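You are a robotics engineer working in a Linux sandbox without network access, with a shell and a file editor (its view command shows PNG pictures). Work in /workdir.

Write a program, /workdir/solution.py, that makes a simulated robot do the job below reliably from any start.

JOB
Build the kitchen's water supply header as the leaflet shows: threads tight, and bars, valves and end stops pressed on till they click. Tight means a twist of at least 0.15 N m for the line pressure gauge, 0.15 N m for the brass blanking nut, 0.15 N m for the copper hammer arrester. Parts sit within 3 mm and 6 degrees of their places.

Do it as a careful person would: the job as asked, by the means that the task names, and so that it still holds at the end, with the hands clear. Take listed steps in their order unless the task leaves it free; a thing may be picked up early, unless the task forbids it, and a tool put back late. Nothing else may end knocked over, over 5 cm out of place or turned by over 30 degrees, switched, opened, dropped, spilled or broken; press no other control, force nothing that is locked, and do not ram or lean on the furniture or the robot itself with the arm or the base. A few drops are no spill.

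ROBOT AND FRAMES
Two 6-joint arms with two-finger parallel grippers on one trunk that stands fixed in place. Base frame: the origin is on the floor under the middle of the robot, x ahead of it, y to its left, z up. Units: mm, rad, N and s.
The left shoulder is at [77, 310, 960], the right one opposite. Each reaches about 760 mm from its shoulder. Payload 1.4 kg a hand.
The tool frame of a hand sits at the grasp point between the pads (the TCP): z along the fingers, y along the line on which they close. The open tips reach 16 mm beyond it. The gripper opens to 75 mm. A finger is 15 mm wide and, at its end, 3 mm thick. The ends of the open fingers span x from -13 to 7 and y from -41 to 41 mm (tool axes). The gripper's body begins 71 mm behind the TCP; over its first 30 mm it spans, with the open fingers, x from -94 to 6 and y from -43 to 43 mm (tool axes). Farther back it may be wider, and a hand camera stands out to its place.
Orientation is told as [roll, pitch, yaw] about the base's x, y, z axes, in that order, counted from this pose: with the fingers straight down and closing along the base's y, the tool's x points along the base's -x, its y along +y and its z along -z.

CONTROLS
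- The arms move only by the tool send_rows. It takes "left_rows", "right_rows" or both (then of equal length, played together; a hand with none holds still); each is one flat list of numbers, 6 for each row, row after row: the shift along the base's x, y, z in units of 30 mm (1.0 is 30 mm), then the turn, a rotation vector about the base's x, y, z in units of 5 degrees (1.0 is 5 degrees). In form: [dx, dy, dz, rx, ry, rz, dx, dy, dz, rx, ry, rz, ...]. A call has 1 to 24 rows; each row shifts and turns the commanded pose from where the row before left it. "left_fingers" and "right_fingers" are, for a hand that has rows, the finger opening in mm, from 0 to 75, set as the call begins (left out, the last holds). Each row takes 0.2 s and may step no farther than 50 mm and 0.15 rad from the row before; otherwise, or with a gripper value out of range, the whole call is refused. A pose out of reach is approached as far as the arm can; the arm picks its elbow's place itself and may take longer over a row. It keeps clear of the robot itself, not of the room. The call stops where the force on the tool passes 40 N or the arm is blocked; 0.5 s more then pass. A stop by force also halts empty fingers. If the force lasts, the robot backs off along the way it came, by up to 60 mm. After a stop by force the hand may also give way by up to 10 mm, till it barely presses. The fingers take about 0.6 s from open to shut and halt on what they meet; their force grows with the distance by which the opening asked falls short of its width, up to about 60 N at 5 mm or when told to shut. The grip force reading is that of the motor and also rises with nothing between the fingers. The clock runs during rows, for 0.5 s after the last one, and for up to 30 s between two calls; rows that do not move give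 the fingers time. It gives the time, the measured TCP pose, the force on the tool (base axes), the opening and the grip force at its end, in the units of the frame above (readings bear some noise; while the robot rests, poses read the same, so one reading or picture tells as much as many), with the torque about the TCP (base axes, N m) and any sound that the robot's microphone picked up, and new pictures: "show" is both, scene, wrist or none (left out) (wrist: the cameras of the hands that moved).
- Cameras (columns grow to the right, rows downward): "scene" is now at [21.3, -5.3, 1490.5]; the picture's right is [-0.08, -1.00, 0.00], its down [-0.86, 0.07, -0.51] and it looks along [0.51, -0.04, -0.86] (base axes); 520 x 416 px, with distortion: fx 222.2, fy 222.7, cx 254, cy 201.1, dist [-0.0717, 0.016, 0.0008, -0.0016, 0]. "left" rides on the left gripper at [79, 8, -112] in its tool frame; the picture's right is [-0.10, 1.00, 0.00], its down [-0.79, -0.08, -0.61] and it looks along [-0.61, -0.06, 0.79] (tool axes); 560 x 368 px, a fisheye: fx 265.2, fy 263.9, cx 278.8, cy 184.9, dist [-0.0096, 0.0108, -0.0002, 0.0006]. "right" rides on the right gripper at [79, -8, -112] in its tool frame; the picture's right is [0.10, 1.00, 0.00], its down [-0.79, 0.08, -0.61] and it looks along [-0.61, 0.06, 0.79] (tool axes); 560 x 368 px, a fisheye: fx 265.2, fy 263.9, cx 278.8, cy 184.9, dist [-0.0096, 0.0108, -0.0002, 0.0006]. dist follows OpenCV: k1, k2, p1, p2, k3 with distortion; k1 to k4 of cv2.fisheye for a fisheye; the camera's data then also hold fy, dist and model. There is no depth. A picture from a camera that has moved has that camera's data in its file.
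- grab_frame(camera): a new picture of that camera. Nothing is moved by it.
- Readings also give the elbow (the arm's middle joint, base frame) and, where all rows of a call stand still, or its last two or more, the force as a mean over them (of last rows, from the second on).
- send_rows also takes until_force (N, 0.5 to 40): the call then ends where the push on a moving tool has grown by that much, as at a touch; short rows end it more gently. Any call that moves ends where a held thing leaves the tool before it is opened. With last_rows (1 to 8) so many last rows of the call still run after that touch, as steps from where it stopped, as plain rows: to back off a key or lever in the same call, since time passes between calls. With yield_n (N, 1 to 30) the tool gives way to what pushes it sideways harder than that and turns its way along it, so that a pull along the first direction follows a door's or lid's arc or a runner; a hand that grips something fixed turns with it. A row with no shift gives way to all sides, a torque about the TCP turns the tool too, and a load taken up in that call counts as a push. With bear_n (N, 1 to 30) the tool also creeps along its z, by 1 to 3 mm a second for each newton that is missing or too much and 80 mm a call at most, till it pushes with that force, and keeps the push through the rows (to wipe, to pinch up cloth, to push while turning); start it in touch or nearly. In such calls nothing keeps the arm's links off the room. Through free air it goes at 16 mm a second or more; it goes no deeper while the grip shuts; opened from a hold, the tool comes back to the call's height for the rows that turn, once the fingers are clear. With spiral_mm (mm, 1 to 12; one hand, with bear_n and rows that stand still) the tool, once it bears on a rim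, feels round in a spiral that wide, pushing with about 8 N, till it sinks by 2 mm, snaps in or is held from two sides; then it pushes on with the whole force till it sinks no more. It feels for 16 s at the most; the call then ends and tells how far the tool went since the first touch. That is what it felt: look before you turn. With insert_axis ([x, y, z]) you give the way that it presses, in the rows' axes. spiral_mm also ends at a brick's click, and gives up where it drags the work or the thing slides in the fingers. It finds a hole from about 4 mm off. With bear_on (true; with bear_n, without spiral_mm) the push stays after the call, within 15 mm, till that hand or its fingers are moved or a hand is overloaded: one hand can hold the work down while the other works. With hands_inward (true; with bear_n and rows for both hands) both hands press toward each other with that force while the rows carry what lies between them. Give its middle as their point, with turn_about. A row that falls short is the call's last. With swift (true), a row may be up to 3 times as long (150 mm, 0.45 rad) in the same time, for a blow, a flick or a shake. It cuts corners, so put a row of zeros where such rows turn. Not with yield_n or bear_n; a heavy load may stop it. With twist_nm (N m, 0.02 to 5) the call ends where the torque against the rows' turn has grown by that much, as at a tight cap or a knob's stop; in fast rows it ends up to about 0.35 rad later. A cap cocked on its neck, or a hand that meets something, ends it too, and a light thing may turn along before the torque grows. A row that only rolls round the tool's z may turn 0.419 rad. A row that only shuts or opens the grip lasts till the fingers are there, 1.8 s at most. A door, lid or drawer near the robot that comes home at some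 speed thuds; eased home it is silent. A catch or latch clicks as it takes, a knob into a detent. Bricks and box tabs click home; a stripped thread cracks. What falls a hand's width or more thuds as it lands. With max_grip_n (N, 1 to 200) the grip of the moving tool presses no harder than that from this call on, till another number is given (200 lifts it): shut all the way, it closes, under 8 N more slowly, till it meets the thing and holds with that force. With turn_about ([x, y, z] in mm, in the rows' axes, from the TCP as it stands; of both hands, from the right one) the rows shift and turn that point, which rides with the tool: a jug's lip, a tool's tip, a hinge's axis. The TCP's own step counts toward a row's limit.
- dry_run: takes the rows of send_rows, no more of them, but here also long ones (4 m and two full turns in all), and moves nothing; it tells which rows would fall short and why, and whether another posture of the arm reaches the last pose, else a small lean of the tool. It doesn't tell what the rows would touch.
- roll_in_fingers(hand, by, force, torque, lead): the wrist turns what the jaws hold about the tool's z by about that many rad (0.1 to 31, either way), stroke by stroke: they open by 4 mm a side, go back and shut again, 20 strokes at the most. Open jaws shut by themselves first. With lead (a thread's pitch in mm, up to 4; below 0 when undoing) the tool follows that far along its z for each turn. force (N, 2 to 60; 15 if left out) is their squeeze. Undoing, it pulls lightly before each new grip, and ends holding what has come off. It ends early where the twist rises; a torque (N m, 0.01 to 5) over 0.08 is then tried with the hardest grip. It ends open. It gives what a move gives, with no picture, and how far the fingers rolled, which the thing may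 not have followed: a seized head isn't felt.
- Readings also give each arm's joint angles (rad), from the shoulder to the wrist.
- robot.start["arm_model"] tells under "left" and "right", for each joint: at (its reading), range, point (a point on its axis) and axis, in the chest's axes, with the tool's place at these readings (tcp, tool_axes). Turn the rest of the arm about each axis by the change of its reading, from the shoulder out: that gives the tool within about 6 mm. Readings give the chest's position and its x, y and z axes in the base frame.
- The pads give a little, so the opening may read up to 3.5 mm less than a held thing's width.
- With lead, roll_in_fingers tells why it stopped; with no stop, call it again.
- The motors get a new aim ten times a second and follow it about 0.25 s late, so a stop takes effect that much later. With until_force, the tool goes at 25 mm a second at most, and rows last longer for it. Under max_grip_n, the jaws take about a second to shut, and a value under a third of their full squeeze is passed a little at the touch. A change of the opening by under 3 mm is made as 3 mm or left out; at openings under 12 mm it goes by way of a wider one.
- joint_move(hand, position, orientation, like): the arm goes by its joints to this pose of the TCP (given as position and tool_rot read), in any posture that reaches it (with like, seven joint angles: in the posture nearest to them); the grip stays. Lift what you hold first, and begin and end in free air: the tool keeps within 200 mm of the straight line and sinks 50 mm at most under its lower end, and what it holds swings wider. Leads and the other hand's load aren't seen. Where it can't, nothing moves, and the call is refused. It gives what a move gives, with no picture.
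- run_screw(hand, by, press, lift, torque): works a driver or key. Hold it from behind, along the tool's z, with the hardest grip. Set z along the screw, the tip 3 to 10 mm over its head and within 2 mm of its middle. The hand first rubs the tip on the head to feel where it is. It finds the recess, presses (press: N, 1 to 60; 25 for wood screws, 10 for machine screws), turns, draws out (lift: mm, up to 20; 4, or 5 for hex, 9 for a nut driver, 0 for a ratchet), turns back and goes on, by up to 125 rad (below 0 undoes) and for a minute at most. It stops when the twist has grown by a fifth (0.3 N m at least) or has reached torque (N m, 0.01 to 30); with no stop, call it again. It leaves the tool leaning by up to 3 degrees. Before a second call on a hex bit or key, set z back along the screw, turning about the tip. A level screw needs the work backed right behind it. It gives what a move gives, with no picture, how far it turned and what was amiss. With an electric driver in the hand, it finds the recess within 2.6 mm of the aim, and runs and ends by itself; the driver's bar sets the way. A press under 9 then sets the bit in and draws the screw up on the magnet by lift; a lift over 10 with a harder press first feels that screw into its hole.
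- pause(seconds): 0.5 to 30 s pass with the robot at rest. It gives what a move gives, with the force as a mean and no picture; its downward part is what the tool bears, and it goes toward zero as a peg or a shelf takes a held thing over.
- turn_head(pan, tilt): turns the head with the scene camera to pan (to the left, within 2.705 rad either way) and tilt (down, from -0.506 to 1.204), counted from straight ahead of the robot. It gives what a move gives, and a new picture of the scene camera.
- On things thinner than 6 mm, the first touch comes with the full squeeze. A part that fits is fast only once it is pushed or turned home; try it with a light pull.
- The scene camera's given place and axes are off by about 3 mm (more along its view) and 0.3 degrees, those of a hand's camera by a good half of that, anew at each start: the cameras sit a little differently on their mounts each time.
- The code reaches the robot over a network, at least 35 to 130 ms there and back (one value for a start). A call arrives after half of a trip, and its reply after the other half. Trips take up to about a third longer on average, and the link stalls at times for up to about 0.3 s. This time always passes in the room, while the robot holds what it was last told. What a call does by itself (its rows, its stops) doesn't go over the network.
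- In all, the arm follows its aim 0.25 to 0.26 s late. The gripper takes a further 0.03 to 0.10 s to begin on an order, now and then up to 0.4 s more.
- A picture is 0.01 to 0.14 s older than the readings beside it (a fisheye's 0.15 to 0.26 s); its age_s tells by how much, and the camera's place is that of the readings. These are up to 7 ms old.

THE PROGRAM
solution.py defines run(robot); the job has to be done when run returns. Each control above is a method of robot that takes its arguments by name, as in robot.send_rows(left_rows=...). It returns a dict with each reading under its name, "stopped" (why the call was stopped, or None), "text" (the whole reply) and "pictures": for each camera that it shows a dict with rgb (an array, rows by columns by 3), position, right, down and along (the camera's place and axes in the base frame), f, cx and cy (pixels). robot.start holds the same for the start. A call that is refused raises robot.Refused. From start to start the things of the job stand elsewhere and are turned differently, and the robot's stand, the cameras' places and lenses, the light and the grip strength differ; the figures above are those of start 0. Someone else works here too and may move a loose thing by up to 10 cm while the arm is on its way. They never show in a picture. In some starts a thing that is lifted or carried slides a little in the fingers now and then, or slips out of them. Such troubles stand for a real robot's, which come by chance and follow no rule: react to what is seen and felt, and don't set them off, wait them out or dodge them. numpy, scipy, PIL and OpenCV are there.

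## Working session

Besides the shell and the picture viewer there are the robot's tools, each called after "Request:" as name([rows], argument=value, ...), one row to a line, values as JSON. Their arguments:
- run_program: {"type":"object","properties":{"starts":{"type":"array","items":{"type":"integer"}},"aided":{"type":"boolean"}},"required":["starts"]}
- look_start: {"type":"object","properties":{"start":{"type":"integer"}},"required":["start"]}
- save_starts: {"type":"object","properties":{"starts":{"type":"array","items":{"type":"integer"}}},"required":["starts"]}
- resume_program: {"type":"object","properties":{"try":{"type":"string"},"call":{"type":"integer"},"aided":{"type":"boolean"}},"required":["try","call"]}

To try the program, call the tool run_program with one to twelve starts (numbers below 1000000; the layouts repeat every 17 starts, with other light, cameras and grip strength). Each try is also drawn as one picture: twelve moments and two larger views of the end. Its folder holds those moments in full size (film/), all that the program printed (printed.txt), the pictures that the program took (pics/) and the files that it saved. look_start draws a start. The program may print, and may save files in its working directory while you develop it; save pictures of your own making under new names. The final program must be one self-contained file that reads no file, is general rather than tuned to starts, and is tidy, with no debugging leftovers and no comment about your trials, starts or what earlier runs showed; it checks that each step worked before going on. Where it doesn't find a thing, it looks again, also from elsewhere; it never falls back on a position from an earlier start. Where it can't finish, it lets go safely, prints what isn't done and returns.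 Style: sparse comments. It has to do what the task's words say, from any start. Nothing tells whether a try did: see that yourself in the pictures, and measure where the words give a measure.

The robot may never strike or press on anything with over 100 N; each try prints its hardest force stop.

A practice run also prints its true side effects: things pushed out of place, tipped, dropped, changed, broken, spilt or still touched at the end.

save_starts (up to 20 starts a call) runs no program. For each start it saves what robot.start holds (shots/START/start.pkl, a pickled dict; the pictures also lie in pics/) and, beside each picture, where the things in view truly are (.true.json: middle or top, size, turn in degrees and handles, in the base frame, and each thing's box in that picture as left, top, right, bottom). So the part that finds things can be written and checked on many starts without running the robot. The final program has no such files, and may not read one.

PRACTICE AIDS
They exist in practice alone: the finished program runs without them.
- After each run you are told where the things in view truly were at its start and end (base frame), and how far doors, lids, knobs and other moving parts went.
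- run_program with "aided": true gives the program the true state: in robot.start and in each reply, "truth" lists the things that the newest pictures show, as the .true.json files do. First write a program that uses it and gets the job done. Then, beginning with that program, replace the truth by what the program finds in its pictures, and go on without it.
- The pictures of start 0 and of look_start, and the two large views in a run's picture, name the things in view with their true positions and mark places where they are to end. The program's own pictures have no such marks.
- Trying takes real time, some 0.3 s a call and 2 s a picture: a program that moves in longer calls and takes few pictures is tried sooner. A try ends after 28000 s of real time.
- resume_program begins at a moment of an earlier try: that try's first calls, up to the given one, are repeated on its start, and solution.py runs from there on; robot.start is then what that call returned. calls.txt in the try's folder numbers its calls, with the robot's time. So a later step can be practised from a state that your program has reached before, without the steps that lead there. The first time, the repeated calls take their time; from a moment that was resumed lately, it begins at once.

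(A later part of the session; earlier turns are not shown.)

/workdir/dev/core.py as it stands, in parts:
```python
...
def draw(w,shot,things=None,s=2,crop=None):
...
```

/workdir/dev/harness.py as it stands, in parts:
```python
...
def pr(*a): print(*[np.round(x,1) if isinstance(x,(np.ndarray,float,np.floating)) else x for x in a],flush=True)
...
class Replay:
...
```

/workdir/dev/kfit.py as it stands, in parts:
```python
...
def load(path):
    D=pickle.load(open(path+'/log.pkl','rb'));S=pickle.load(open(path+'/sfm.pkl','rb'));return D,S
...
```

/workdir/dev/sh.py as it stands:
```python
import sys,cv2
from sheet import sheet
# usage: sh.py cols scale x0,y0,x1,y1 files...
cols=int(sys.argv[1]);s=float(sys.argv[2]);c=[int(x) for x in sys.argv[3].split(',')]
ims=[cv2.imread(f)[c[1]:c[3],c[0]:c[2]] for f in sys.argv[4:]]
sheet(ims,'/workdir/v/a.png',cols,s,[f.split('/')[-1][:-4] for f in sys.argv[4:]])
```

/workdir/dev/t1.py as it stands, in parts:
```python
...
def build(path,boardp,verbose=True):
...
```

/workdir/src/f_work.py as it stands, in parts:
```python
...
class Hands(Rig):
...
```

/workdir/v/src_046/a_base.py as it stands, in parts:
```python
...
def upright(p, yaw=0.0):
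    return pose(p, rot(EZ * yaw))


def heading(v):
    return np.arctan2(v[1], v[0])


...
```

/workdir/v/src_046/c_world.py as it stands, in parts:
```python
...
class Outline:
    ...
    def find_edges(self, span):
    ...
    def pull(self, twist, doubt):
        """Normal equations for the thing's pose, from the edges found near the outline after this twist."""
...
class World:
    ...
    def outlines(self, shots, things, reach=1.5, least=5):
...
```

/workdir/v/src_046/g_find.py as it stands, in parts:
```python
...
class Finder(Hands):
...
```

Request:
run_program(starts=[210,211,212,213,214,215,216,218], aided=true)

```text
start 210: the program ran to its end; ended at 416 s after 286 calls; force stops 0; side effects: none; picture: runs/046_start210/film.png
truly, at the start (base frame, mm): red test pipe middle [412.0, -253.0, 787.0], turned -94.0 degrees; red test pipe middle [579.0, -264.0, 787.0], turned -94.0 degrees; blue test pipe middle [468.0, -256.0, 787.0], turned -94.0 degrees; blue test pipe middle [635.0, -268.0, 787.0], turned -94.0 degrees; blue test pipe middle [524.0, -260.0, 787.0], turned -94.0 degrees; red header bar middle [524.0, 406.0, 773.0], turned -6.0 degrees; red push-fit valve middle [357.0, -318.0, 754.0], turned 144.0 degrees; brass end stop middle [399.0, 276.0, 763.0], turned -96.0 degrees; red push-fit valve middle [575.0, -336.0, 779.0], turned -4.0 degrees; brass end stop middle [566.0, 259.0, 763.0], turned -96.0 degrees; blue header bar middle [531.0, -436.0, 771.0], turned 19.0 degrees; blue push-fit valve middle [463.0, -328.0, 779.0], turned -4.0 degrees; brass end stop middle [455.0, 270.0, 763.0], turned -96.0 degrees; blue push-fit valve middle [630.0, -339.0, 779.0], turned -4.0 degrees; brass end stop middle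 [622.0, 253.0, 763.0], turned -96.0 degrees; blue push-fit valve middle [519.0, -332.0, 779.0], turned -4.0 degrees
truly, at the end (base frame, mm): red test pipe middle [412.0, -253.0, 787.0], turned -94.0 degrees; red test pipe middle [579.0, -264.0, 787.0], turned -94.0 degrees; blue test pipe middle [468.0, -256.0, 787.0], turned -94.0 degrees; blue test pipe middle [635.0, -268.0, 787.0], turned -94.0 degrees; blue test pipe middle [524.0, -260.0, 787.0], turned -94.0 degrees; red header bar middle [638.0, 11.0, 789.0], turned -90.0 degrees; red push-fit valve middle [357.0, -318.0, 754.0], turned 143.0 degrees; brass end stop middle [399.0, 276.0, 763.0], turned -96.0 degrees; red push-fit valve middle [575.0, -336.0, 779.0], turned -4.0 degrees; brass end stop middle [566.0, 259.0, 763.0], turned -96.0 degrees; blue header bar middle [538.0, -11.0, 790.0], turned 90.0 degrees; brass end stop middle [455.0, 270.0, 763.0], turned -96.0 degrees; blue push-fit valve middle [630.0, -339.0, 779.0], turned -4.0 degrees; brass end stop middle [622.0, 253.0, 763.0], turned -96.0 degrees; brass end stop middle [510.0, 264.0, 763.0], turned -96.0 degrees; line pressure gauge middle [411.0, 177.0, 764.0], turned 7.0 degrees
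#124 the blue bar hasn't clicked
#142 the blue bar hasn't clicked
#159 the blue bar hasn't clicked
#177 the blue bar hasn't clicked
#195 the blue bar hasn't clicked
#212 the blue bar hasn't clicked
#231 the blue bar hasn't clicked
#250 the blue bar hasn't clicked
#268 the blue bar hasn't clicked
#286 the blue bar hasn't clicked
DONE 1 of 20 t 415.7 cpu 47 real 408 MB 317

start 211: the program ran to its end; ended at 1586 s after 939 calls; force stops 0; side effects: none; picture: runs/046_start211/film.png
truly, at the start (base frame, mm): red test pipe middle [402.0, -213.0, 787.0], turned -89.0 degrees; red test pipe middle [570.0, -211.0, 787.0], turned -89.0 degrees; blue test pipe middle [458.0, -212.0, 787.0], turned -89.0 degrees; blue test pipe middle [626.0, -210.0, 787.0], turned -89.0 degrees; blue test pipe middle [514.0, -212.0, 787.0], turned -89.0 degrees; red header bar middle [523.0, 405.0, 773.0], turned 2.0 degrees; red push-fit valve middle [403.0, -285.0, 779.0], turned 1.0 degrees; brass end stop middle [417.0, 258.0, 763.0], turned -88.0 degrees; red push-fit valve middle [571.0, -283.0, 779.0], turned 1.0 degrees; brass end stop middle [585.0, 265.0, 763.0], turned -88.0 degrees; blue header bar middle [515.0, -350.0, 773.0], turned 1.0 degrees; blue push-fit valve middle [459.0, -284.0, 779.0], turned 1.0 degrees; brass end stop middle [473.0, 260.0, 763.0], turned -88.0 degrees; blue push-fit valve middle [627.0, -282.0, 779.0], turned 1.0 degrees; brass end stop middle [641.0, 267.0, 763.0], turned -88.0 degrees; blue push-fit valve middle [515.0, -284.0, 779.0], turned 1.0 degrees
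truly, at the end (base frame, mm): red test pipe middle [638.0, 80.0, 868.0], turned -52.0 degrees; red test pipe middle [638.0, 140.0, 868.0], turned -59.0 degrees; blue test pipe middle [538.0, 80.0, 868.0], turned -123.0 degrees; blue test pipe middle [539.0, 140.0, 868.0], turned -72.0 degrees; blue test pipe middle [538.0, 20.0, 868.0], turned -21.0 degrees; red header bar middle [638.0, 61.0, 789.0], turned -90.0 degrees; red push-fit valve middle [632.0, 80.0, 823.0], turned -90.0 degrees; brass end stop middle [538.0, 20.0, 900.0], turned -44.0 degrees; red push-fit valve middle [632.0, 140.0, 823.0], turned -90.0 degrees; brass end stop middle [638.0, 80.0, 900.0], turned -68.0 degrees; blue header bar middle [538.0, 61.0, 789.0], turned -90.0 degrees; blue push-fit valve middle [532.0, 80.0, 823.0], turned -91.0 degrees; brass end stop middle [638.0, 140.0, 900.0], turned -31.0 degrees; blue push-fit valve middle [532.0, 140.0, 823.0], turned -90.0 degrees; brass end stop middle [539.0, 140.0, 900.0], turned -90.0 degrees; blue push-fit valve middle [532.0, 20.0, 823.0], turned -91.0 degrees
DONE 20 of 20 t 1585.7 cpu 89 real 1523 MB 349

start 212: the program ran to its end; ended at 1521 s after 923 calls; force stops 0; side effects: none; picture: runs/046_start212/film.png
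truly, at the start (base frame, mm): red test pipe middle [407.0, -194.0, 787.0], turned -86.0 degrees; red test pipe middle [575.0, -181.0, 787.0], turned -86.0 degrees; blue test pipe middle [463.0, -190.0, 787.0], turned -86.0 degrees; blue test pipe middle [631.0, -177.0, 787.0], turned -86.0 degrees; blue test pipe middle [519.0, -186.0, 787.0], turned -86.0 degrees; red header bar middle [529.0, 425.0, 773.0], turned 0.0 degrees; red push-fit valve middle [413.0, -266.0, 779.0], turned 4.0 degrees; brass end stop middle [418.0, 283.0, 763.0], turned -90.0 degrees; red push-fit valve middle [580.0, -253.0, 779.0], turned 4.0 degrees; brass end stop middle [586.0, 283.0, 763.0], turned -90.0 degrees; blue header bar middle [528.0, -323.0, 773.0], turned 4.0 degrees; blue push-fit valve middle [468.0, -262.0, 779.0], turned 4.0 degrees; brass end stop middle [474.0, 283.0, 763.0], turned -90.0 degrees; blue push-fit valve middle [636.0, -249.0, 779.0], turned 4.0 degrees; brass end stop middle [642.0, 283.0, 763.0], turned -90.0 degrees; blue push-fit valve middle [524.0, -257.0, 779.0], turned 4.0 degrees
truly, at the end (base frame, mm): red test pipe middle [638.0, 79.0, 868.0], turned -58.0 degrees; red test pipe middle [638.0, 140.0, 868.0], turned -52.0 degrees; blue test pipe middle [539.0, 80.0, 868.0], turned -122.0 degrees; blue test pipe middle [538.0, 140.0, 868.0], turned -76.0 degrees; blue test pipe middle [538.0, 20.0, 868.0], turned -26.0 degrees; red header bar middle [638.0, 61.0, 789.0], turned -90.0 degrees; red push-fit valve middle [632.0, 80.0, 823.0], turned -89.0 degrees; brass end stop middle [538.0, 20.0, 900.0], turned 173.0 degrees; red push-fit valve middle [632.0, 140.0, 823.0], turned -89.0 degrees; brass end stop middle [638.0, 79.0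, 900.0], turned -88.0 degrees; blue header bar middle [538.0, 61.0, 789.0], turned -90.0 degrees; blue push-fit valve middle [532.0, 20.0, 823.0], turned -91.0 degrees; brass end stop middle [539.0, 80.0, 900.0], turned 169.0 degrees; blue push-fit valve middle [532.0, 140.0, 823.0], turned -90.0 degrees; brass end stop middle [538.0, 140.0, 900.0], turned -111.0 degrees; blue push-fit valve middle [532.0, 80.0, 823.0], turned -90.0 degrees
#332 the gauge isn't where it was
DONE 20 of 20 t 1520.8 cpu 99 real 1470 MB 348

start 213: the program ran to its end; ended at 1322 s after 733 calls; force stops 0; side effects: none; picture: runs/046_start213/film.png
truly, at the start (base frame, mm): red test pipe middle [410.0, -193.0, 787.0], turned -95.0 degrees; red test pipe middle [577.0, -208.0, 787.0], turned -95.0 degrees; blue test pipe middle [466.0, -198.0, 787.0], turned -95.0 degrees; blue test pipe middle [633.0, -213.0, 787.0], turned -95.0 degrees; blue test pipe middle [521.0, -203.0, 787.0], turned -95.0 degrees; red header bar middle [522.0, 412.0, 773.0], turned -2.0 degrees; red push-fit valve middle [403.0, -264.0, 779.0], turned -5.0 degrees; brass end stop middle [407.0, 274.0, 763.0], turned -92.0 degrees; red push-fit valve middle [570.0, -280.0, 779.0], turned -5.0 degrees; brass end stop middle [575.0, 269.0, 763.0], turned -92.0 degrees; blue header bar middle [508.0, -340.0, 773.0], turned -5.0 degrees; blue push-fit valve middle [459.0, -270.0, 779.0], turned -5.0 degrees; brass end stop middle [463.0, 272.0, 763.0], turned -92.0 degrees; blue push-fit valve middle [626.0, -285.0, 779.0], turned -5.0 degrees; brass end stop middle [687.0, 263.0, 752.0], turned 94.0 degrees; blue push-fit valve middle [515.0, -275.0, 779.0], turned -5.0 degrees
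truly, at the end (base frame, mm): red test pipe middle [410.0, -193.0, 787.0], turned -95.0 degrees; red test pipe middle [577.0, -208.0, 787.0], turned -95.0 degrees; blue test pipe middle [466.0, -198.0, 787.0], turned -95.0 degrees; blue test pipe middle [633.0, -213.0, 787.0], turned -95.0 degrees; blue test pipe middle [521.0, -203.0, 787.0], turned -95.0 degrees; red header bar middle [638.0, 61.0, 789.0], turned -90.0 degrees; red push-fit valve middle [632.0, 80.0, 823.0], turned -89.0 degrees; brass end stop middle [407.0, 274.0, 763.0], turned -92.0 degrees; red push-fit valve middle [633.0, 140.0, 823.0], turned -90.0 degrees; brass end stop middle [575.0, 269.0, 763.0], turned -92.0 degrees; blue header bar middle [538.0, 61.0, 789.0], turned -90.0 degrees; blue push-fit valve middle [532.0, 20.0, 823.0], turned -91.0 degrees; brass end stop middle [463.0, 272.0, 763.0], turned -92.0 degrees; blue push-fit valve middle [532.0, 140.0, 823.0], turned -90.0 degrees; brass end stop middle [687.0, 263.0, 752.0], turned 94.0 degrees; blue push-fit valve middle [532.0, 80.0, 823.0], turned -91.0 degrees
#91 stopped in row 1 (right hand): the held thing left the tool; the commanded pose is now the
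#92 the blue bar isn't in the fingers
#465 stopped in row 4 (left hand): the held thing left the tool; the commanded pose is now the 
#466 the red valve isn't in the fingers
#525 stopped in row 8 (left hand): the held thing left the tool; the commanded pose is now the 
#526 the red valve isn't in the fingers
#577 the red valve hasn't clicked
#579 the red valve has to be taken another way
#732 stopped in row 1 (left hand): the held thing left the tool; the commanded pose is now the 
#733 the arrester isn't in the fingers
DONE 9 of 20 t 1321.7 cpu 128 real 1148 MB 330

start 214: the program ran to its end; ended at 1498 s after 883 calls; force stops 0; side effects: none; picture: runs/046_start214/film.png
truly, at the start (base frame, mm): red test pipe middle [370.0, -233.0, 787.0], turned -90.0 degrees; red test pipe middle [538.0, -233.0, 787.0], turned -90.0 degrees; blue test pipe middle [426.0, -233.0, 787.0], turned -90.0 degrees; blue test pipe middle [594.0, -233.0, 787.0], turned -90.0 degrees; blue test pipe middle [482.0, -233.0, 787.0], turned -90.0 degrees; red header bar middle [495.0, 431.0, 773.0], turned -7.0 degrees; red push-fit valve middle [370.0, -305.0, 779.0], turned 0.0 degrees; brass end stop middle [366.0, 304.0, 763.0], turned -97.0 degrees; red push-fit valve middle [538.0, -305.0, 779.0], turned 0.0 degrees; brass end stop middle [533.0, 283.0, 763.0], turned -97.0 degrees; blue header bar middle [481.0, -371.0, 773.0], turned 0.0 degrees; blue push-fit valve middle [426.0, -305.0, 779.0], turned 0.0 degrees; brass end stop middle [422.0, 297.0, 763.0], turned -97.0 degrees; blue push-fit valve middle [594.0, -305.0, 779.0], turned 0.0 degrees; brass end stop middle [589.0, 276.0, 763.0], turned -97.0 degrees; blue push-fit valve middle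 [482.0, -305.0, 779.0], turned 0.0 degrees
truly, at the end (base frame, mm): red test pipe middle [588.0, 80.0, 868.0], turned -59.0 degrees; red test pipe middle [589.0, 140.0, 868.0], turned -140.0 degrees; blue test pipe middle [488.0, 80.0, 868.0], turned -124.0 degrees; blue test pipe middle [488.0, 140.0, 868.0], turned -99.0 degrees; blue test pipe middle [488.0, 19.0, 868.0], turned -19.0 degrees; red header bar middle [588.0, 61.0, 789.0], turned -90.0 degrees; red push-fit valve middle [582.0, 80.0, 823.0], turned -90.0 degrees; brass end stop middle [488.0, 19.0, 900.0], turned 151.0 degrees; red push-fit valve middle [582.0, 140.0, 823.0], turned -90.0 degrees; brass end stop middle [588.0, 80.0, 900.0], turned -89.0 degrees; blue header bar middle [488.0, 61.0, 789.0], turned -90.0 degrees; blue push-fit valve middle [482.0, 80.0, 823.0], turned -90.0 degrees; brass end stop middle [488.0, 80.0, 900.0], turned -58.0 degrees; blue push-fit valve middle [482.0, 140.0, 823.0], turned -90.0 degrees; brass end stop middle [488.0, 140.0, 900.0], turned -101.0 degrees; blue push-fit valve middle [482.0, 20.0, 823.0], turned -90.0 degrees
DONE 20 of 20 t 1498.2 cpu 87 real 1422 MB 367

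start 215: the program ran to its end; ended at 1662 s after 1011 calls; force stops 0; side effects: none; picture: runs/046_start215/film.png
truly, at the start (base frame, mm): red test pipe middle [399.0, -231.0, 787.0], turned -92.0 degrees; red test pipe middle [567.0, -236.0, 787.0], turned -92.0 degrees; blue test pipe middle [455.0, -232.0, 787.0], turned -92.0 degrees; blue test pipe middle [623.0, -237.0, 787.0], turned -92.0 degrees; blue test pipe middle [511.0, -234.0, 787.0], turned -92.0 degrees; red header bar middle [513.0, 422.0, 773.0], turned 0.0 degrees; red push-fit valve middle [397.0, -303.0, 779.0], turned -2.0 degrees; brass end stop middle [402.0, 280.0, 763.0], turned -90.0 degrees; red push-fit valve middle [565.0, -308.0, 779.0], turned -2.0 degrees; brass end stop middle [570.0, 280.0, 763.0], turned -90.0 degrees; blue header bar middle [506.0, -372.0, 773.0], turned -2.0 degrees; blue push-fit valve middle [453.0, -304.0, 779.0], turned -2.0 degrees; brass end stop middle [458.0, 280.0, 763.0], turned -90.0 degrees; blue push-fit valve middle [621.0, -309.0, 779.0], turned -2.0 degrees; brass end stop middle [626.0, 280.0, 763.0], turned -90.0 degrees; blue push-fit valve middle [509.0, -306.0, 779.0], turned -2.0 degrees
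truly, at the end (base frame, mm): red test pipe middle [638.0, 80.0, 868.0], turned -53.0 degrees; red test pipe middle [638.0, 140.0, 868.0], turned 11.0 degrees; blue test pipe middle [538.0, 20.0, 868.0], turned -14.0 degrees; blue test pipe middle [538.0, 80.0, 868.0], turned -62.0 degrees; blue test pipe middle [538.0, 140.0, 868.0], turned -140.0 degrees; red header bar middle [638.0, 61.0, 789.0], turned -90.0 degrees; red push-fit valve middle [632.0, 80.0, 823.0], turned -89.0 degrees; brass end stop middle [538.0, 80.0, 900.0], turned -59.0 degrees; red push-fit valve middle [632.0, 140.0, 823.0], turned -91.0 degrees; brass end stop middle [538.0, 20.0, 900.0], turned -110.0 degrees; blue header bar middle [538.0, 61.0, 789.0], turned -90.0 degrees; blue push-fit valve middle [532.0, 80.0, 823.0], turned -90.0 degrees; brass end stop middle [638.0, 80.0, 900.0], turned -46.0 degrees; blue push-fit valve middle [532.0, 140.0, 823.0], turned -89.0 degrees; brass end stop middle [538.0, 140.0, 900.0], turned -83.0 degrees; blue push-fit valve middle [532.0, 20.0, 823.0], turned -90.0 degrees
DONE 20 of 20 t 1661.5 cpu 107 real 1542 MB 360

start 216: the program ran to its end; ended at 1591 s after 957 calls; force stops 0; side effects: none; picture: runs/046_start216/film.png
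truly, at the start (base frame, mm): red test pipe middle [401.0, -225.0, 787.0], turned -87.0 degrees; red test pipe middle [569.0, -217.0, 787.0], turned -87.0 degrees; blue test pipe middle [457.0, -222.0, 787.0], turned -87.0 degrees; blue test pipe middle [624.0, -214.0, 787.0], turned -87.0 degrees; blue test pipe middle [513.0, -219.0, 787.0], turned -87.0 degrees; red header bar middle [514.0, 393.0, 773.0], turned 1.0 degrees; red push-fit valve middle [367.0, -293.0, 754.0], turned 177.0 degrees; brass end stop middle [407.0, 249.0, 763.0], turned -89.0 degrees; red push-fit valve middle [572.0, -288.0, 779.0], turned 3.0 degrees; brass end stop middle [575.0, 253.0, 763.0], turned -89.0 degrees; blue header bar middle [519.0, -357.0, 773.0], turned 3.0 degrees; blue push-fit valve middle [460.0, -294.0, 779.0], turned 3.0 degrees; brass end stop middle [463.0, 250.0, 763.0], turned -89.0 degrees; blue push-fit valve middle [647.0, -278.0, 763.0], turned -1.0 degrees; brass end stop middle [631.0, 254.0, 763.0], turned -89.0 degrees; blue push-fit valve middle [516.0, -291.0, 779.0], turned 3.0 degrees
truly, at the end (base frame, mm): red test pipe middle [638.0, 30.0, 868.0], turned -62.0 degrees; red test pipe middle [638.0, 90.0, 868.0], turned -126.0 degrees; blue test pipe middle [539.0, 30.0, 868.0], turned -7.0 degrees; blue test pipe middle [539.0, 89.0, 868.0], turned -68.0 degrees; blue test pipe middle [538.0, -31.0, 868.0], turned -52.0 degrees; red header bar middle [638.0, 11.0, 789.0], turned -90.0 degrees; red push-fit valve middle [632.0, 90.0, 823.0], turned -90.0 degrees; brass end stop middle [538.0, 89.0, 900.0], turned -51.0 degrees; red push-fit valve middle [632.0, 30.0, 823.0], turned -90.0 degrees; brass end stop middle [638.0, 90.0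, 900.0], turned -86.0 degrees; blue header bar middle [538.0, 11.0, 789.0], turned -90.0 degrees; blue push-fit valve middle [532.0, 30.0, 823.0], turned -91.0 degrees; brass end stop middle [538.0, -31.0, 900.0], turned -60.0 degrees; blue push-fit valve middle [532.0, 90.0, 823.0], turned -90.0 degrees; brass end stop middle [638.0, 30.0, 900.0], turned -107.0 degrees; blue push-fit valve middle [532.0, -30.0, 823.0], turned -91.0 degrees
#451 the red valve hasn't clicked
DONE 20 of 20 t 1591.3 cpu 132 real 1603 MB 323

start 218: the program ran to its end; ended at 1656 s after 1012 calls; force stops 0; side effects: none; picture: runs/046_start218/film.png
truly, at the start (base frame, mm): red test pipe middle [412.0, -184.0, 787.0], turned -88.0 degrees; red test pipe middle [580.0, -179.0, 787.0], turned -88.0 degrees; blue test pipe middle [468.0, -183.0, 787.0], turned -88.0 degrees; blue test pipe middle [636.0, -177.0, 787.0], turned -88.0 degrees; blue test pipe middle [524.0, -181.0, 787.0], turned -88.0 degrees; red header bar middle [546.0, 444.0, 773.0], turned -2.0 degrees; red push-fit valve middle [369.0, -259.0, 755.0], turned -165.0 degrees; brass end stop middle [377.0, 310.0, 752.0], turned 84.0 degrees; red push-fit valve middle [582.0, -251.0, 779.0], turned 2.0 degrees; brass end stop middle [599.0, 300.0, 763.0], turned -92.0 degrees; blue header bar middle [528.0, -319.0, 773.0], turned 2.0 degrees; blue push-fit valve middle [470.0, -255.0, 779.0], turned 2.0 degrees; brass end stop middle [487.0, 304.0, 763.0], turned -92.0 degrees; blue push-fit valve middle [638.0, -249.0, 779.0], turned 2.0 degrees; brass end stop middle [655.0, 298.0, 763.0], turned -92.0 degrees; blue push-fit valve middle [526.0, -253.0, 779.0], turned 2.0 degrees
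truly, at the end (base frame, mm): red test pipe middle [638.0, 80.0, 868.0], turned -64.0 degrees; red test pipe middle [638.0, 140.0, 868.0], turned -59.0 degrees; blue test pipe middle [538.0, 79.0, 868.0], turned -3.0 degrees; blue test pipe middle [538.0, 140.0, 868.0], turned -76.0 degrees; blue test pipe middle [538.0, 19.0, 868.0], turned -38.0 degrees; red header bar middle [638.0, 61.0, 789.0], turned -90.0 degrees; red push-fit valve middle [632.0, 140.0, 823.0], turned -90.0 degrees; brass end stop middle [538.0, 140.0, 900.0], turned -165.0 degrees; red push-fit valve middle [632.0, 80.0, 823.0], turned -90.0 degrees; brass end stop middle [638.0, 80.0, 900.0], turned -102.0 degrees; blue header bar middle [538.0, 61.0, 789.0], turned -90.0 degrees; blue push-fit valve middle [532.0, 80.0, 823.0], turned -91.0 degrees; brass end stop middle [538.0, 79.0, 900.0], turned -179.0 degrees; blue push-fit valve middle [532.0, 140.0, 823.0], turned -90.0 degrees; brass end stop middle [538.0, 19.0, 900.0], turned -128.0 degrees; blue push-fit valve middle [532.0, 20.0, 823.0], turned -92.0 degrees
#542 the red valve hasn't clicked
#544 the red valve has to be taken another way
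DONE 20 of 20 t 1655.7 cpu 134 real 1633 MB 378
```

```bash
cd /workdir; grep -n "blue bar" runs/046_start210/log.txt | head -24 | cut -c1-190; grep -n "def bar_shape" -A28 src/b_shapes.py; ls runs/046_start210 | grep ov_ | head -14 | tr '\n' ' '
```

```text
4:board 72; tray 73; red bar 69; arrester 67; stop 56; stop 66; stop 65; stop 63; stop 65; tray 66; blue bar 13; red valve 6; blue valve 67; blue valve 65; red valve 69; blue valve 72; red p
28:LEG blue bar right True 0.2 h [30.  0. 41.] from (-80, 23) to (-10, 30) [535.1  -1.9 765.8] [-0.  0.  1.]
29:  #99 look blue bar q [55, 60] [ 537.5 -431.4  748. ] [   2.4   11.  -160.2] err [15.6  2.7 -2. ] tilt 8
30:  #107 look blue bar q [61] [536.9  -1.8 796.5] [  1.7  -2.6 -88.7] inhand [30.1  0.4 40.8] (79, 27) err [-2.8 20.2 -1.5] tilt 3
31:  #110 t=203.4 lower blue bar 0 [0. 0. 0.] [-0.7 -1.2  7.9 -0.3  0.3 -0.2]
32:  #111 look blue bar q [57, 57, 57] [534.3  -3.4 773.5] [ -0.8   0.1 -90.2] inhand [30.1  0.1 41. ] (79, 27) err [-3.6 19.6 -1.1] tilt 1
33:  #111 t=203.4 lower blue bar 0 [0. 0. 0.] [-0.8 -1.5  7.7 -0.4  0.6 -0. ]
34:  #113 look blue bar q [58] [534.9  -2.7 773.8] [ -0.6   0.2 -90.2] inhand [30.1  0.  41.1] (79, 28) err [-3.  20.2 -0.7] tilt 0
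35:  #114 t=206.7 press blue bar 4 [2.3 2.4 0.7] [-0.5  0.6  0.4  0.1 -0.  -0.2]
36:  #115 t=208.1 press blue bar 9 [-5.1 -2.8  5.3] [-0.4  1.1 -0.3  0.3 -0.3 -0. ]
37:  #116 t=209.5 press blue bar 14 [-0.2  1.2 12.5] [ 0.2  1.9 -0.2  0.4  0.  -0.2]
38:  #117 t=210.9 press blue bar 19 [ 0.   1.5 16.3] [-0.5  2.3 -0.9  0.7  0.1 -0.1]
39:  #118 t=212.3 press blue bar 24 [ 0.7  0.8 18.2] [-1.2  3.2 -1.2  0.8  0.5 -0.1]
40:  #119 t=213.6 press blue bar 28 [-0.5  0.1 23. ] [-2.5  2.2 -3.2  0.8  0.4 -0.1]
41:  #120 t=215.0 press blue bar 32 [ 1.8  2.2 27.2] [-2.9  2.4 -6.7  0.7  0.7 -0. ]
42:  #124 look blue bar q [58, 58] [534.4  -2.3 765.9] [ -0.5   0.7 -90. ] err [-3.4 19.5 -0.4] tilt 0
43:  #124 t=219.8 check blue bar [ 0.4 -0.9  0.4  0.4 -0.5 -0.2] [-0.8  0.1  0.1]
44:!! #124 t=219.8 Trouble("the blue bar hasn't clicked")
45:the blue bar hasn't clicked
46:LEG blue bar right True 0.2 h [30.  0. 41.] from (30, 29) to (30, 30) [535.1  -1.9 765.8] [-0.  0.  1.]
47:  #126 look blue bar q [63] [534.6  -2.7 766. ] [ -0.5   0.7 -90. ] err [-3.2 19.2 -0.3] tilt 0
48:  #130 look blue bar q [61] [534.1  -1.6 770.2] [ -1.1   1.2 -90.2] inhand [31.3 -2.  40. ] (120, 30) err [-3.5 20.2 -0.1] tilt 0
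49:  #132 t=229.4 press blue bar 4 [ 0.1 -1.5  0.2] [-1.3  1.4  0.6  0.   0.2 -0.2]
50:  #133 t=230.8 press blue bar 9 [1.2 0.8 6.7] [-0.5  1.4  0.4  0.3  0.3 -0.2]
135:def bar_shape(paint):
136-    s = Shape()
137-    s.box((-134.7, 134.7), (-13.4, 13.4), (0, 27.7), paint)
138-    s.lathe([(-156.5, 7.1), (-134.7, 7.1)], "brass", shifted(ALONG_X, EZ * 13.9))
139-    for x, fitting in zip(PORTS, FITTINGS[paint]):
140-        if fitting == "valve":
141-            s.lathe([(27.7, 7.8), (44.1, 7.8), (45.6, 6.3)], "copper", pose(EX * x), rims=(0, 2))
142-        else:
143-            s.lathe([(27.7, 7.5), (39.2, 7.5)], "brass", pose(EX * x))
144-    s.mark(paint, [(x, 0, 20) for x in (0, -120, -60, 60, 120)])
145-    s.mark("brass", [(-146, 0, 14)])
146-    return s.done()
147-
148-
149-def valve_shape(paint):
150-    s = Shape()
151-    s.lathe([(0, 13), (58, 13)], paint)
152-    s.lathe([(1.5, 13.1), (6, 13.1)], "brass", rims=(1,))
153-    s.lathe([(52, 13.1), (56.5, 13.1)], "brass", rims=(0,))
154-    s.lathe([(-0.1, 7.8), (0, 7.8)], paint + " bore", rims=(0,))
155-    s.lathe([(58, 7.8), (58.1, 7.8)], paint + " bore", rims=(1,))
156-    s.lathe([(12, 3.5), (18.4, 3.5)], "brass", shifted(ALONG_X, EZ * 29), rims=())
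157-    s.box((18.4, 25), (-3.3, 3.3), (13.8, 44.3), "black")
158-    s.mark(paint, [(0, y, z) for y in (0, -7, 7) for z in (29, 13, 45)])
159-    return s.done()
160-
161-
162-def pipe_shape(paint):
163-    s = Shape()
ov_0068_left.jpg ov_0074_left.jpg ov_0078_left.jpg ov_0081_left.jpg ov_0086_left.jpg ov_0088_left.jpg ov_0096_left.jpg ov_0099_right.jpg ov_0107_right.jpg ov_0111_right.jpg ov_0113_right.jpg ov_0124_right.jpg ov_0126_right.jpg ov_0130_right.jpg 
```

```bash
cd /workdir; sed -n 1,354p src/c_world.py | grep -n "class Outline" -A135 | cut -d- -f2- | cut -c1-170
```

```text
108:class Outline:
    """The edges of a thing that a shot should show, with the paints on their two sides."""

    def __init__(self, shot, thing, scenery, reach=1.5):
        self.shot, self.thing = shot, thing
        self.T, self.slopes = shot.relative(thing.frame, thing.holder)
        points, along = thing.shape.outline(inverse(self.T)[:3, 3])
        X = apply(self.T, points)
        uv = shot.lens.project(X)
        keep = shot.shows(uv) & (X[:, 2] > 5)
        X, uv, along = X[keep], uv[keep], along[keep] @ self.T[:3, :3].T
        optics = shot.lens.slopes(X)
        along = np.einsum("nij,nj->ni", optics, along)
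        normal = unit(along) @ np.array([[0, 1], [-1, 0]])
        rays = np.vstack([unit(X), shot.lens.rays(np.vstack([uv - reach * normal, uv + reach * normal]))])
        own, paint = self.cast(thing.shape, self.T, rays)
        depth, clear = own.copy(), np.ones(len(rays), bool)
        far = np.tile(norm(X, axis=1), 3)
        toward = unit(apply(self.T, thing.shape.middle))
        cone = np.arccos(np.clip(rays @ toward, -1, 1)).max(initial=0)
        for other, shape, T in scenery:
            middle = apply(T, shape.middle)
            if other is thing or (norm(middle) > shape.reach and
                                  angle_between(middle, toward) > cone + np.arcsin(shape.reach / norm(middle))):
                continue
            t, colour = self.cast(shape, T, rays)
            paint, depth = np.where(t < depth, colour, paint), np.minimum(t, depth)
            clear &= t > far - 2.5
        paint = np.where(paint < 0, PAINT["bench"], paint).reshape(3, -1)
        mine = (np.isfinite(own) & (own <= depth)).reshape(3, -1)
        free = (own > far - 1.2).reshape(3, -1)[0] & (mine[1] | mine[2])
        telling = (paint[1] != paint[2]) | METAL[paint[1]]
        keep = free & telling & clear.reshape(3, -1).all(0) & (norm(along, axis=1) * far[:len(X)] > 0.15 * shot.lens.f[0])
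        cells = np.c_[np.floor(uv / 2), np.floor(wrap(np.arctan2(*normal.T), np.pi) / 0.8)]
        first = np.flatnonzero(keep)[np.unique(cells[keep], axis=0, return_index=True)[1]]
        self.X, self.uv, self.normal, self.paints = X[first], uv[first], normal[first], paint[1:, first]
        self.outward = (mine[1] * 1.0 - mine[2])[first]
        self.contrast = TINTS[self.paints[1]] - TINTS[self.paints[0]]
        self.shiny = METAL[self.paints].any(0)
        self.optics = np.concatenate([optics[first], cross((self.X - self.T[:3, 3])[:, None], optics[first])], 2)
        self.J = np.einsum("ni,nij->nj", self.normal, self.optics)

    @staticmethod
    def cast(shape, T, rays):
        return shape.cast(inverse(T)[:3, 3], rays @ T[:3, :3])

    def agreement(self, step):
        """How well colour steps across the edges match the expected ones, from 0 to 1."""
        want, size = norm(self.contrast, axis=1) + 1e-6, norm(step, axis=-1) + 1e-6
        along = (step * self.contrast).sum(-1) / want
        match = np.clip(2.5 * along / (want + 0.15), 0, 1) * np.clip(2 * along / size - 0.6, 0, 1)
        return np.maximum(match, np.where(self.shiny, 0.45, 0.08) * np.clip(size / 0.3, 0, 1))

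    def scores(self, twists, width):
        pick = self.uv + np.einsum("nij,kj->kni", self.optics, twists)
        after, before = (self.shot.tints(pick + k * width * self.normal, 0.45 * width) for k in (1, -1))
        return self.agreement(after - before)

    def blackness(self):
        """How far the shot bears out the edges of black parts; below zero where it shows none."""
        side = (self.paints[1] == PAINT["black"]) * 1.0 - (self.paints[0] == PAINT["black"])
        if not side.any():
            return 0.0
        off = self.shot.tints(self.uv + 2.5 * side[:, None] * self.normal, 0.45 * 2.5) - TINTS[PAINT["black"]]
        dark = np.clip((0.55 - norm(np.maximum(off, [-9, -9, 0]), axis=1)) / 0.2, 0, 1)
        return (self.scores(np.zeros((1, 6)), 2.5)[0] * dark - 0.3) @ abs(side)

    def find_edges(self, span):
        offsets = np.arange(-span - 2, span + 2.01, 0.5)
        line = self.uv + offsets[:, None, None] * self.normal
        aside = self.normal[:, ::-1] * [1, -1]
        rgb = sum(sample(self.shot.rgb, line + k * aside).astype(np.float32) for k in (-1, 0, 1)) / 3
        rgb = cv2.GaussianBlur(rgb, (1, 5), sigmaX=0, sigmaY=1.0)
        sharp, tint = norm(rgb[2:] - rgb[:-2], axis=2), colour_features(rgb)
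        before, here, after = sharp[2:-4], sharp[3:-3], sharp[4:-2]
        weight = self.agreement(tint[7:-1] - tint[1:-7]) * (here > before) * (here >= after) * np.clip(here / 6, 0, 1)
        weight *= np.sqrt(here / (cv2.dilate(here, np.ones((9, 1), np.uint8)) + 1e-6))
        place = offsets[4:-4, None] + 0.25 * (before - after) / np.minimum(before - 2 * here + after, -1e-6)
        best = np.argsort(-weight, axis=0)[:3]
        self.found, self.weight = np.take_along_axis(place, best, 0), np.take_along_axis(weight, best, 0)

    def pull(self, twist, doubt):
        """Normal equations for the thing's pose, from the edges found near the outline after this twist."""
        variance = 0.3 ** 2 + doubt
        off = self.found - self.J @ twist
        likely = self.weight * np.exp(-0.5 * off ** 2 / (variance + 0.35 ** 2))
        share = likely / (likely.sum(0) + 0.12)
        self.held = share.sum(0)
        off = (share * off).sum(0) / (self.held + 1e-9)
        w = self.held / variance
        # Blur widens a whole outline and shading shifts it; such errors don't average out along it.
        A = np.c_[self.J, 0.35 * self.outward, 0.12 * self.normal, off]
        M = A.T @ (A * w[:, None])
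        M = M - M[:, 6:9] @ np.linalg.solve(M[6:9, 6:9] + np.eye(3), M[6:9])
        return M[:6, :6], M[:6, 9]


class Sighting:
    def __init__(self, outline, twist):
        self.shot, self.thing = outline.shot, outline.thing
        self.frame, self.holder = self.thing.frame, self.thing.holder
        self.T = nudged(outline.T, twist)
        self.H, self.g = outline.pull(twist, 0)
        self.count, self.held = len(outline.uv), outline.held.sum()


def quality(sightings):
    return sum(s.held for s in sightings) / (sum(s.count for s in sightings) + 4)


class World:
    """A joint estimate of the arms' errors, the cameras' mounts and the poses of all things."""

    def __init__(self):
        self.unknowns, self.things, self.sightings = [], [], []
        self.info, self.away, self.covariance = np.zeros((0, 0)), np.zeros(0), None
        self.random = np.random.default_rng(0)

    def rows(self, unknowns):
        return np.concatenate([6 * self.unknowns.index(u) + np.arange(6) for u in unknowns])

    def add(self, unknown, noise, links=()):
        """Takes in an unknown that is a sum of linked ones and of this noise."""
        self.unknowns.append(unknown)
        self.info, self.away = np.pad(self.info, (0, 6)), np.pad(self.away, (0, 6))
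        rows = self.rows([unknown] + [u for u, _ in links])
        A = np.hstack([np.eye(6)] + [-M for _, M in links])
        np.add.at(self.info, np.ix_(rows, rows), A.T @ spd_inverse(noise) @ A)
        self.away[-6:] = -A @ self.away[rows]
        self.covariance = None
        return unknown

    def normal_equations(self):
        H, g = self.info.copy(), -self.info @ self.away
        for s in self.sightings:
            T, slopes = s.shot.relative(s.frame, s.holder)
```

```bash
cd /workdir; sed -n 1,12p runs/046_start210/log.txt | cut -c1-400; cat dev/harness.py | cut -c1-200; cat dev/core.py; python3 dev/sh.py 2 0.6 0,0,1120,736 runs/046_start210/ov_0099_right.jpg runs/046_start210/ov_0124_right.jpg
```

```text
  #3 t=3.3 flat board [72, 12]
  #3 t=3.3 flat tray [65, 29, 31]
  #3 t=3.3 flat tray [16, 49, 15]
board 72; tray 73; red bar 69; arrester 67; stop 56; stop 66; stop 65; stop 63; stop 65; tray 66; blue bar 13; red valve 6; blue valve 67; blue valve 65; red valve 69; blue valve 72; red pipe 59; blue pipe 62; blue pipe 63; red pipe 65; blue pipe 68;   #50 t=79.6 examine blue bar [ 539.6 -430.   752.3] [-0.  -0.1  1. ] 18 59 91 0 False
  #55 t=99.9 examine gauge [407.8 175.5 739.5] [0. 0. 1.] 26 78 54 0 False
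  #60 t=116.1 examine red valve [ 326.4 -329.8  744.8] [0.9 0.2 0.3] 6 74 107 0 False
  #65 t=132.2 examine nut [428.6  68.9 739.5] [-0.  0.  1.] 7 58 40 8 False
== checkpoint stock at call 65 t=132.2 cpu 36
LEG red bar left True 0.4 h [-30.   0.  41.] from (64, 45) to (-20, 45) [635.1  -2.1 765.9] [-0. -0.  1.]
  #68 look red bar q [70] [531.7 403.7 750.3] [-0.3 -0.1 -5.8] err [-2.8 -2.2 -0.1] tilt 0
  #74 look red bar q [59] [635.2  -1.3 795.8] [  0.   -0.3 -90.3] inhand [-30.2  -1.3  39. ] (70, 45) err [-2.9 -1.4 -0.6] tilt 0
  #77 t=158.7 lower red bar 0 [0. 0. 0.] [ 1.4  1.3 18.9  0.3 -0.1  0.4]
from core import *
import core,io,sys,traceback
SKIP=('taken','stops so far','stopped in','left_','right_','chest','head','time','left joints','right joints','truth')
def notes(r): return [l for l in r['text'].split('\n') if not l.startswith(SKIP)]
class Tap:
    """Logs calls; counts them for checkpoints."""
    def __init__(s,robot,n=0,verbose=False):
        s._r=robot;s.start=robot.start;s.Refused=robot.Refused;s.n=n;s.f=open('calls.pkl','wb');s.verbose=verbose;s.last=None;s.truth=None;s.t=0
        s._log('start',{},robot.start)
    def _log(s,name,kw,r):
        d={k:v for k,v in r.items() if k!='pictures'}
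        d['pictures']={c:{**{k:v for k,v in p.items() if k!='rgb'},'png':cv2.imencode('.png',p['rgb'])[1]} for c,p in (r.get('pictures') or {}).items()}
        pickle.dump((s.n,name,kw,d),s.f);s.f.flush()
    def __getattr__(s,name):
        def f(**kw):
            s.n+=1;r=getattr(s._r,name)(**kw);s._log(name,kw,r);s.last=r;s.t=r.get('time',s.t)
            if r.get('truth'):s.truth=r['truth']
            if s.verbose and name!='grab_frame' and (notes(r) or r['stopped']):print(f'  #{s.n}',r['stopped'] or '',notes(r))
            return r
        return f
def readlog(path):
    out=[];f=open(path+'/calls.pkl','rb')
    while True:
        try:n,name,kw,d=pickle.load(f)
        except Exception:return out
        for p in d['pictures'].values():p['rgb']=cv2.imdecode(p.pop('png'),1)
        out.append((n,name,kw,d))
def save(job,name):
    robot=job.robot;job.robot=None;k=job.known_grasps;job.known_grasps={}
    Shot.__getstate__=lambda s:{**s.__dict__,'blurs':{}}
    pickle.dump((robot.n,job),open(f'ck_{name}.pkl','wb'));job.robot=robot;job.known_grasps=k
    print(f'== checkpoint {name} at call {robot.n} t={robot.t} cpu',round(time.process_time()),flush=True)
def hands(path,robot=None,cls=None):
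    n,job=pickle.load(open(path if path.startswith('/') else '/workdir/runs/'+path,'rb'))
    job.robot=Tap(robot,n,True) if robot else None
    job.__class__=Job;job.known_grasps={}
    for k,v in dict(clicked=set(),elusive=set(),unknown_ends={t for t in job.world.things if t.kind=='valve' and not stands(t.T)}).items():job.__dict__.setdefault(k,v)
    for a in job.arms:a.__dict__.setdefault('shut',False);a.__dict__.setdefault('barred',[])
    for t in {*job.world.things,*job.__dict__.get('parts',())}:
        t.shape=board_shape() if t.kind=='board' else tray_shape(len(t.shape.parts)>4) if t.kind=='tray' else new_thing(t.kind,t.colour).shape
    return job
def pr(*a): print(*[np.round(x,1) if isinstance(x,(np.ndarray,float,np.floating)) else x for x in a],flush=True)
def d6(A,B): return difference(A,B)*[1,1,1,57.3,57.3,57.3]
def named(rig,n,k=0): return [t for t in rig.world.things if t.name==n][k]
def yt(T): return round(heading(cross(T[:3,1],EZ))/DEG),round(np.arctan2(-T[2,0],-T[2,2])/DEG),*([round(np.arcsin(T[2,1])/DEG)] if abs(T[2,1])>.05 else [])
def leg(L,t): pr('LEG',t.name,L.arm.side,L.final,L.cost,'h',apply(L.grasp,PINCH),'from',yt(L.start@L.grasp),'to',yt(L.end@L.grasp),L.end[:3,3],L.end[:3,2])
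SPOTS={}
def terr(s,t):
    tr=getattr(s.robot,'truth',None);tr=tr.get('things') if isinstance(tr,dict) else tr
    c=apply(t.T,t.shape.corners);c=(c.min(0)+c.max(0))/2
    C=[x for x in tr or () if t.kind in x['name'] and t.colour in x['name'] and 'centre' in x]
    if not C:return []
    x=min(C,key=lambda x:norm(c-x['centre']))
    return ['err',c-x['centre'],'tilt',x.get('tilt')] if norm(c-x['centre'])<25 else []
def _shown(s,shot,things):
    cv2.imwrite(f'ov_{s.robot.n:04d}_{shot.arm.side}.jpg',draw(s.world,shot),[cv2.IMWRITE_JPEG_QUALITY,80])
    for t in things:
        pr(f'  #{s.robot.n} look',t.name,'q',SPOTS.get(t),t.p,rotvec(t.T[:3,:3])/DEG,*(['inhand',apply(inverse(t.frame.value),PINCH),yt(inverse(t.frame.value))] if t.holder else []),*terr(s,t))
def _trace(s,tag,t,*a):
    if tag=='save':return save(s,t if isinstance(t,str) else '%02d'%STEPS.index(t))
    if tag=='leg':return leg(a[0],t)
    if tag=='spot':SPOTS[t]=a[0];return
    if tag=='review':return print(t.name,a[0],end='; ')
    pr(f'  #{s.robot.n} t={s.robot.t}',tag,getattr(t,'name',None) or t.side,*[x*[1,1,1,57.3,57.3,57.3] if np.shape(x)==(6,) and tag!='check' else np.ravel(x) if np.ndim(x)>1 else x for x in a])
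Hands.trace=_trace;Hands.shown=_shown
def _build(s):
    if not s.parts:s.take_stock();s.trace('save','stock')
    for step in STEPS:
        if step not in s.fitted:s.mount(step);s.trace('save',step)
    s.stand_back()
Job.build=_build
def full(robot,ck=None,then=None,upto=None,most=7,until=2000):
    out=sys.stdout;sys.stdout=open('log.txt','w',buffering=1);t0=time.time()
    job=hands(ck,robot,Job) if ck else Job(Tap(robot,0,True))
    if upto:
        mount=Job.mount
        def limited(s,step):
            if STEPS.index(step)>upto or os.path.exists('/workdir/HALT'):raise KeyboardInterrupt
            mount(s,step)
        Job.mount=limited
    rec=Job.recover;count=[0]
    def recover(s,e,*a):
        print(f'!! #{s.robot.n} t={s.robot.t}',repr(e));print(f'#{s.robot.n}',str(e)[:90],file=out)
        count[0]+=1
        if os.path.exists('/workdir/HALT') or count[0]>most or s.robot.t>until:raise KeyboardInterrupt
        rec(s,e,*a)
    Job.recover=recover
    try: (then or Job.build)(job)
    except Trouble as e: print('GAVE UP',e,file=out)
    except KeyboardInterrupt: pass
    except Exception: traceback.print_exc(file=sys.stdout);print(traceback.format_exc()[-500:],file=out)
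    import resource
    print('DONE',len(job.fitted),'of',len(STEPS),'t',job.robot.t,'cpu',round(time.process_time()),'real',round(time.time()-t0),'MB',resource.getrusage(0).ru_maxrss//1024,file=out)
def freefit(job,a,tag=''):
    w=job.world;shot=job.shoot(a);C0=shot.camera()[0]
    m=w.add(Frame(C0.copy()),spread(8,2));s2=copy.copy(shot);s2.mount,s2.arm=m,None
    near=[t for t in w.things if norm(t.p-a.T[:3,3])<400 and 'bar' not in t.name and not t.holder]
    S=convincing(w.match([s2],near,(6,3,1.5)))
    vals=[u.value for u in w.unknowns];away=w.away.copy()
    w.accept(S);C=m.value
    for u,v in zip(w.unknowns,vals):u.value=v
    w.sightings=[];w.away=away;w.covariance=None;job.settle()
    pr(tag,job.robot.n,job.robot.t,a.side,a.q/DEG,(a.chain.solve(a.aim)-a.q)/DEG,'q',round(quality(S)*100),d6(C,C0))
class Replay:
    class Refused(Exception):pass
    def __init__(s,run,n=0,hook=None):
        s.f=open(f'/workdir/runs/{run}/calls.pkl','rb');s.n=-1;s.t=0;s.hook=hook;s.truth=None
        while s.n<n:s.n=pickle.load(s.f)[0]
    def __getattr__(s,name):
        def f(**kw):
            if s.hook:s.hook(s.n)
            s.n,nm,k,r=pickle.load(s.f);assert nm==name,(s.n,nm,name);s.t=r.get('time',s.t)
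            for p in r['pictures'].values():p['rgb']=cv2.imdecode(p.pop('png'),1)
            s.truth=r.get('truth') or s.truth;return r
        return f
def replay(run,ck,hook=None):
    n,_=pickle.load(open(f'/workdir/runs/{run}/ck_{ck}.pkl','rb'));job=hands(f'{run}/ck_{ck}.pkl');job.robot=Replay(run,n,hook and (lambda n:hook(job,n)))
    Hands.shown=lambda *a:None;Hands.trace=lambda s,tag,*a:None if tag=='save' else _trace(s,tag,*a)
    return job
def after_loss(job):
    ch=Job.choose
    def first(s,step):
        Job.choose=ch;return s.lost
    Job.choose=first;job.build()
import os,glob
os.environ.setdefault('OMP_NUM_THREADS','1');os.environ.setdefault('OPENBLAS_NUM_THREADS','1')
for _f in sorted(glob.glob(os.environ.get('SRC','/workdir/src')+'/*.py')): exec(compile(open(_f).read(),_f,'exec'))
import pickle,time
np.set_printoptions(precision=2,suppress=True,linewidth=200)
cv2.setNumThreads(1)
def draw(w,shot,things=None,s=2,crop=None):
    im=cv2.resize(np.ascontiguousarray((255*(np.asarray(shot.rgb,np.float32)[...,::-1]/255)**.8).astype(np.uint8)),None,fx=s,fy=s,interpolation=cv2.INTER_CUBIC)
    for o in w.outlines([shot],things or w.things):
        o.find_edges(3);o.pull(np.zeros(6),0)
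        for uv,h in zip(o.uv,o.held):
            cv2.circle(im,tuple(np.round(((uv+.5)*s-.5)*16).astype(int)),16 if s>2 else 12,(0,255,0) if h>.5 else (255,0,255),-1,cv2.LINE_AA,4)
    if shot.arm: im=im[::-1,::-1]
    if crop: im=im[crop[1]*s:crop[3]*s,crop[0]*s:crop[2]*s]
    return np.ascontiguousarray(im)
```

View /workdir/v/a.png

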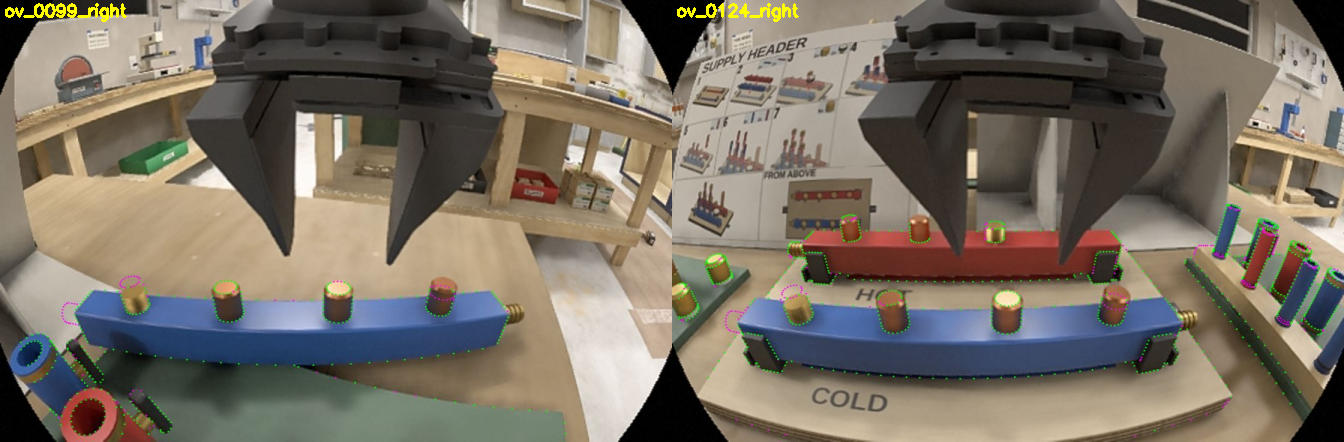

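```bash
cd /workdir/dev; cat > t70.py <<'E'
from harness import *
run=sys.argv[1];upto=int(sys.argv[2])
f=open(f'/workdir/runs/{run}/calls.pkl','rb');st=pickle.load(f)[3]
for p in st['pictures'].values():p['rgb']=cv2.imdecode(p.pop('png'),1)
r=Replay(run,0);r.start=st
Hands.shown=lambda *a:None;Hands.trace=lambda *a:None
job=Job(r)
def both_ways(tag,thing,shots):
    w=job.world;state=copy.deepcopy(w.random.bit_generator.state)
    frame=thing.frame;T=frame.value;out=[]
    for spin in (0,np.pi):
        frame.value=T@upright(0,spin);row=[]
        for o in w.outlines(shots,[thing]):
            o.find_edges(3);o.pull(np.zeros(6),0);row+=[round(o.held.sum()),len(o.uv)]
        out.append(row)
    frame.value=T;pr(tag,r.n,thing.name,out)
mo=Finder.make_out
def make_out(s,thing,poses,shots):
    res=mo(s,thing,poses,shots)
    if thing.kind=='bar':
        pr([round(heading(T[:3,0])/DEG) for T in poses])
        ims=[draw(s.world,sh,[thing]) for sh in shots];cv2.imwrite('/workdir/v/a.png',cv2.resize(np.hstack(ims),None,fx=.6,fy=.6,interpolation=cv2.INTER_AREA))
    return res
Finder.make_out=make_out
ti=Finder.take_in
def take_in(s,thing,poses,shots):
    ok=ti(s,thing,poses,shots)
    if ok and thing.kind=='bar':both_ways('find',thing,shots)
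    return ok
Finder.take_in=take_in
def shown(s,shot,things):
    for t in things:
        if t.kind=='bar':both_ways('look',t,[shot])
    if r.n>=upto:sys.exit()
Hands.shown=shown
job.build()
E
python3 t70.py 046_start210 126 2>&1 | tail -22 | cut -c1-200
```

```text
[-160, 20, 20, -160, -160, 20, -150, 10, 10, 10, -170, -170, -170, -150, -150, 30, 30, 30]
find 50 blue bar [[71, 124, 111, 184], [67, 128, 128, 185]]
look 68 red bar [[177, 248], [117, 233]]
look 74 red bar [[138, 228], [103, 216]]
look 78 red bar [[128, 226], [92, 211]]
look 81 red bar [[133, 231], [93, 217]]
look 86 red bar [[120, 203], [82, 189]]
look 88 red bar [[123, 206], [83, 192]]
look 96 red bar [[145, 223], [102, 209]]
look 99 blue bar [[152, 249], [179, 250]]
look 107 blue bar [[141, 230], [163, 230]]
look 111 blue bar [[119, 205], [135, 207]]
look 113 blue bar [[120, 203], [137, 205]]
look 124 blue bar [[128, 217], [152, 220]]
the blue bar hasn't clicked
look 126 blue bar [[137, 213], [169, 226]]
```

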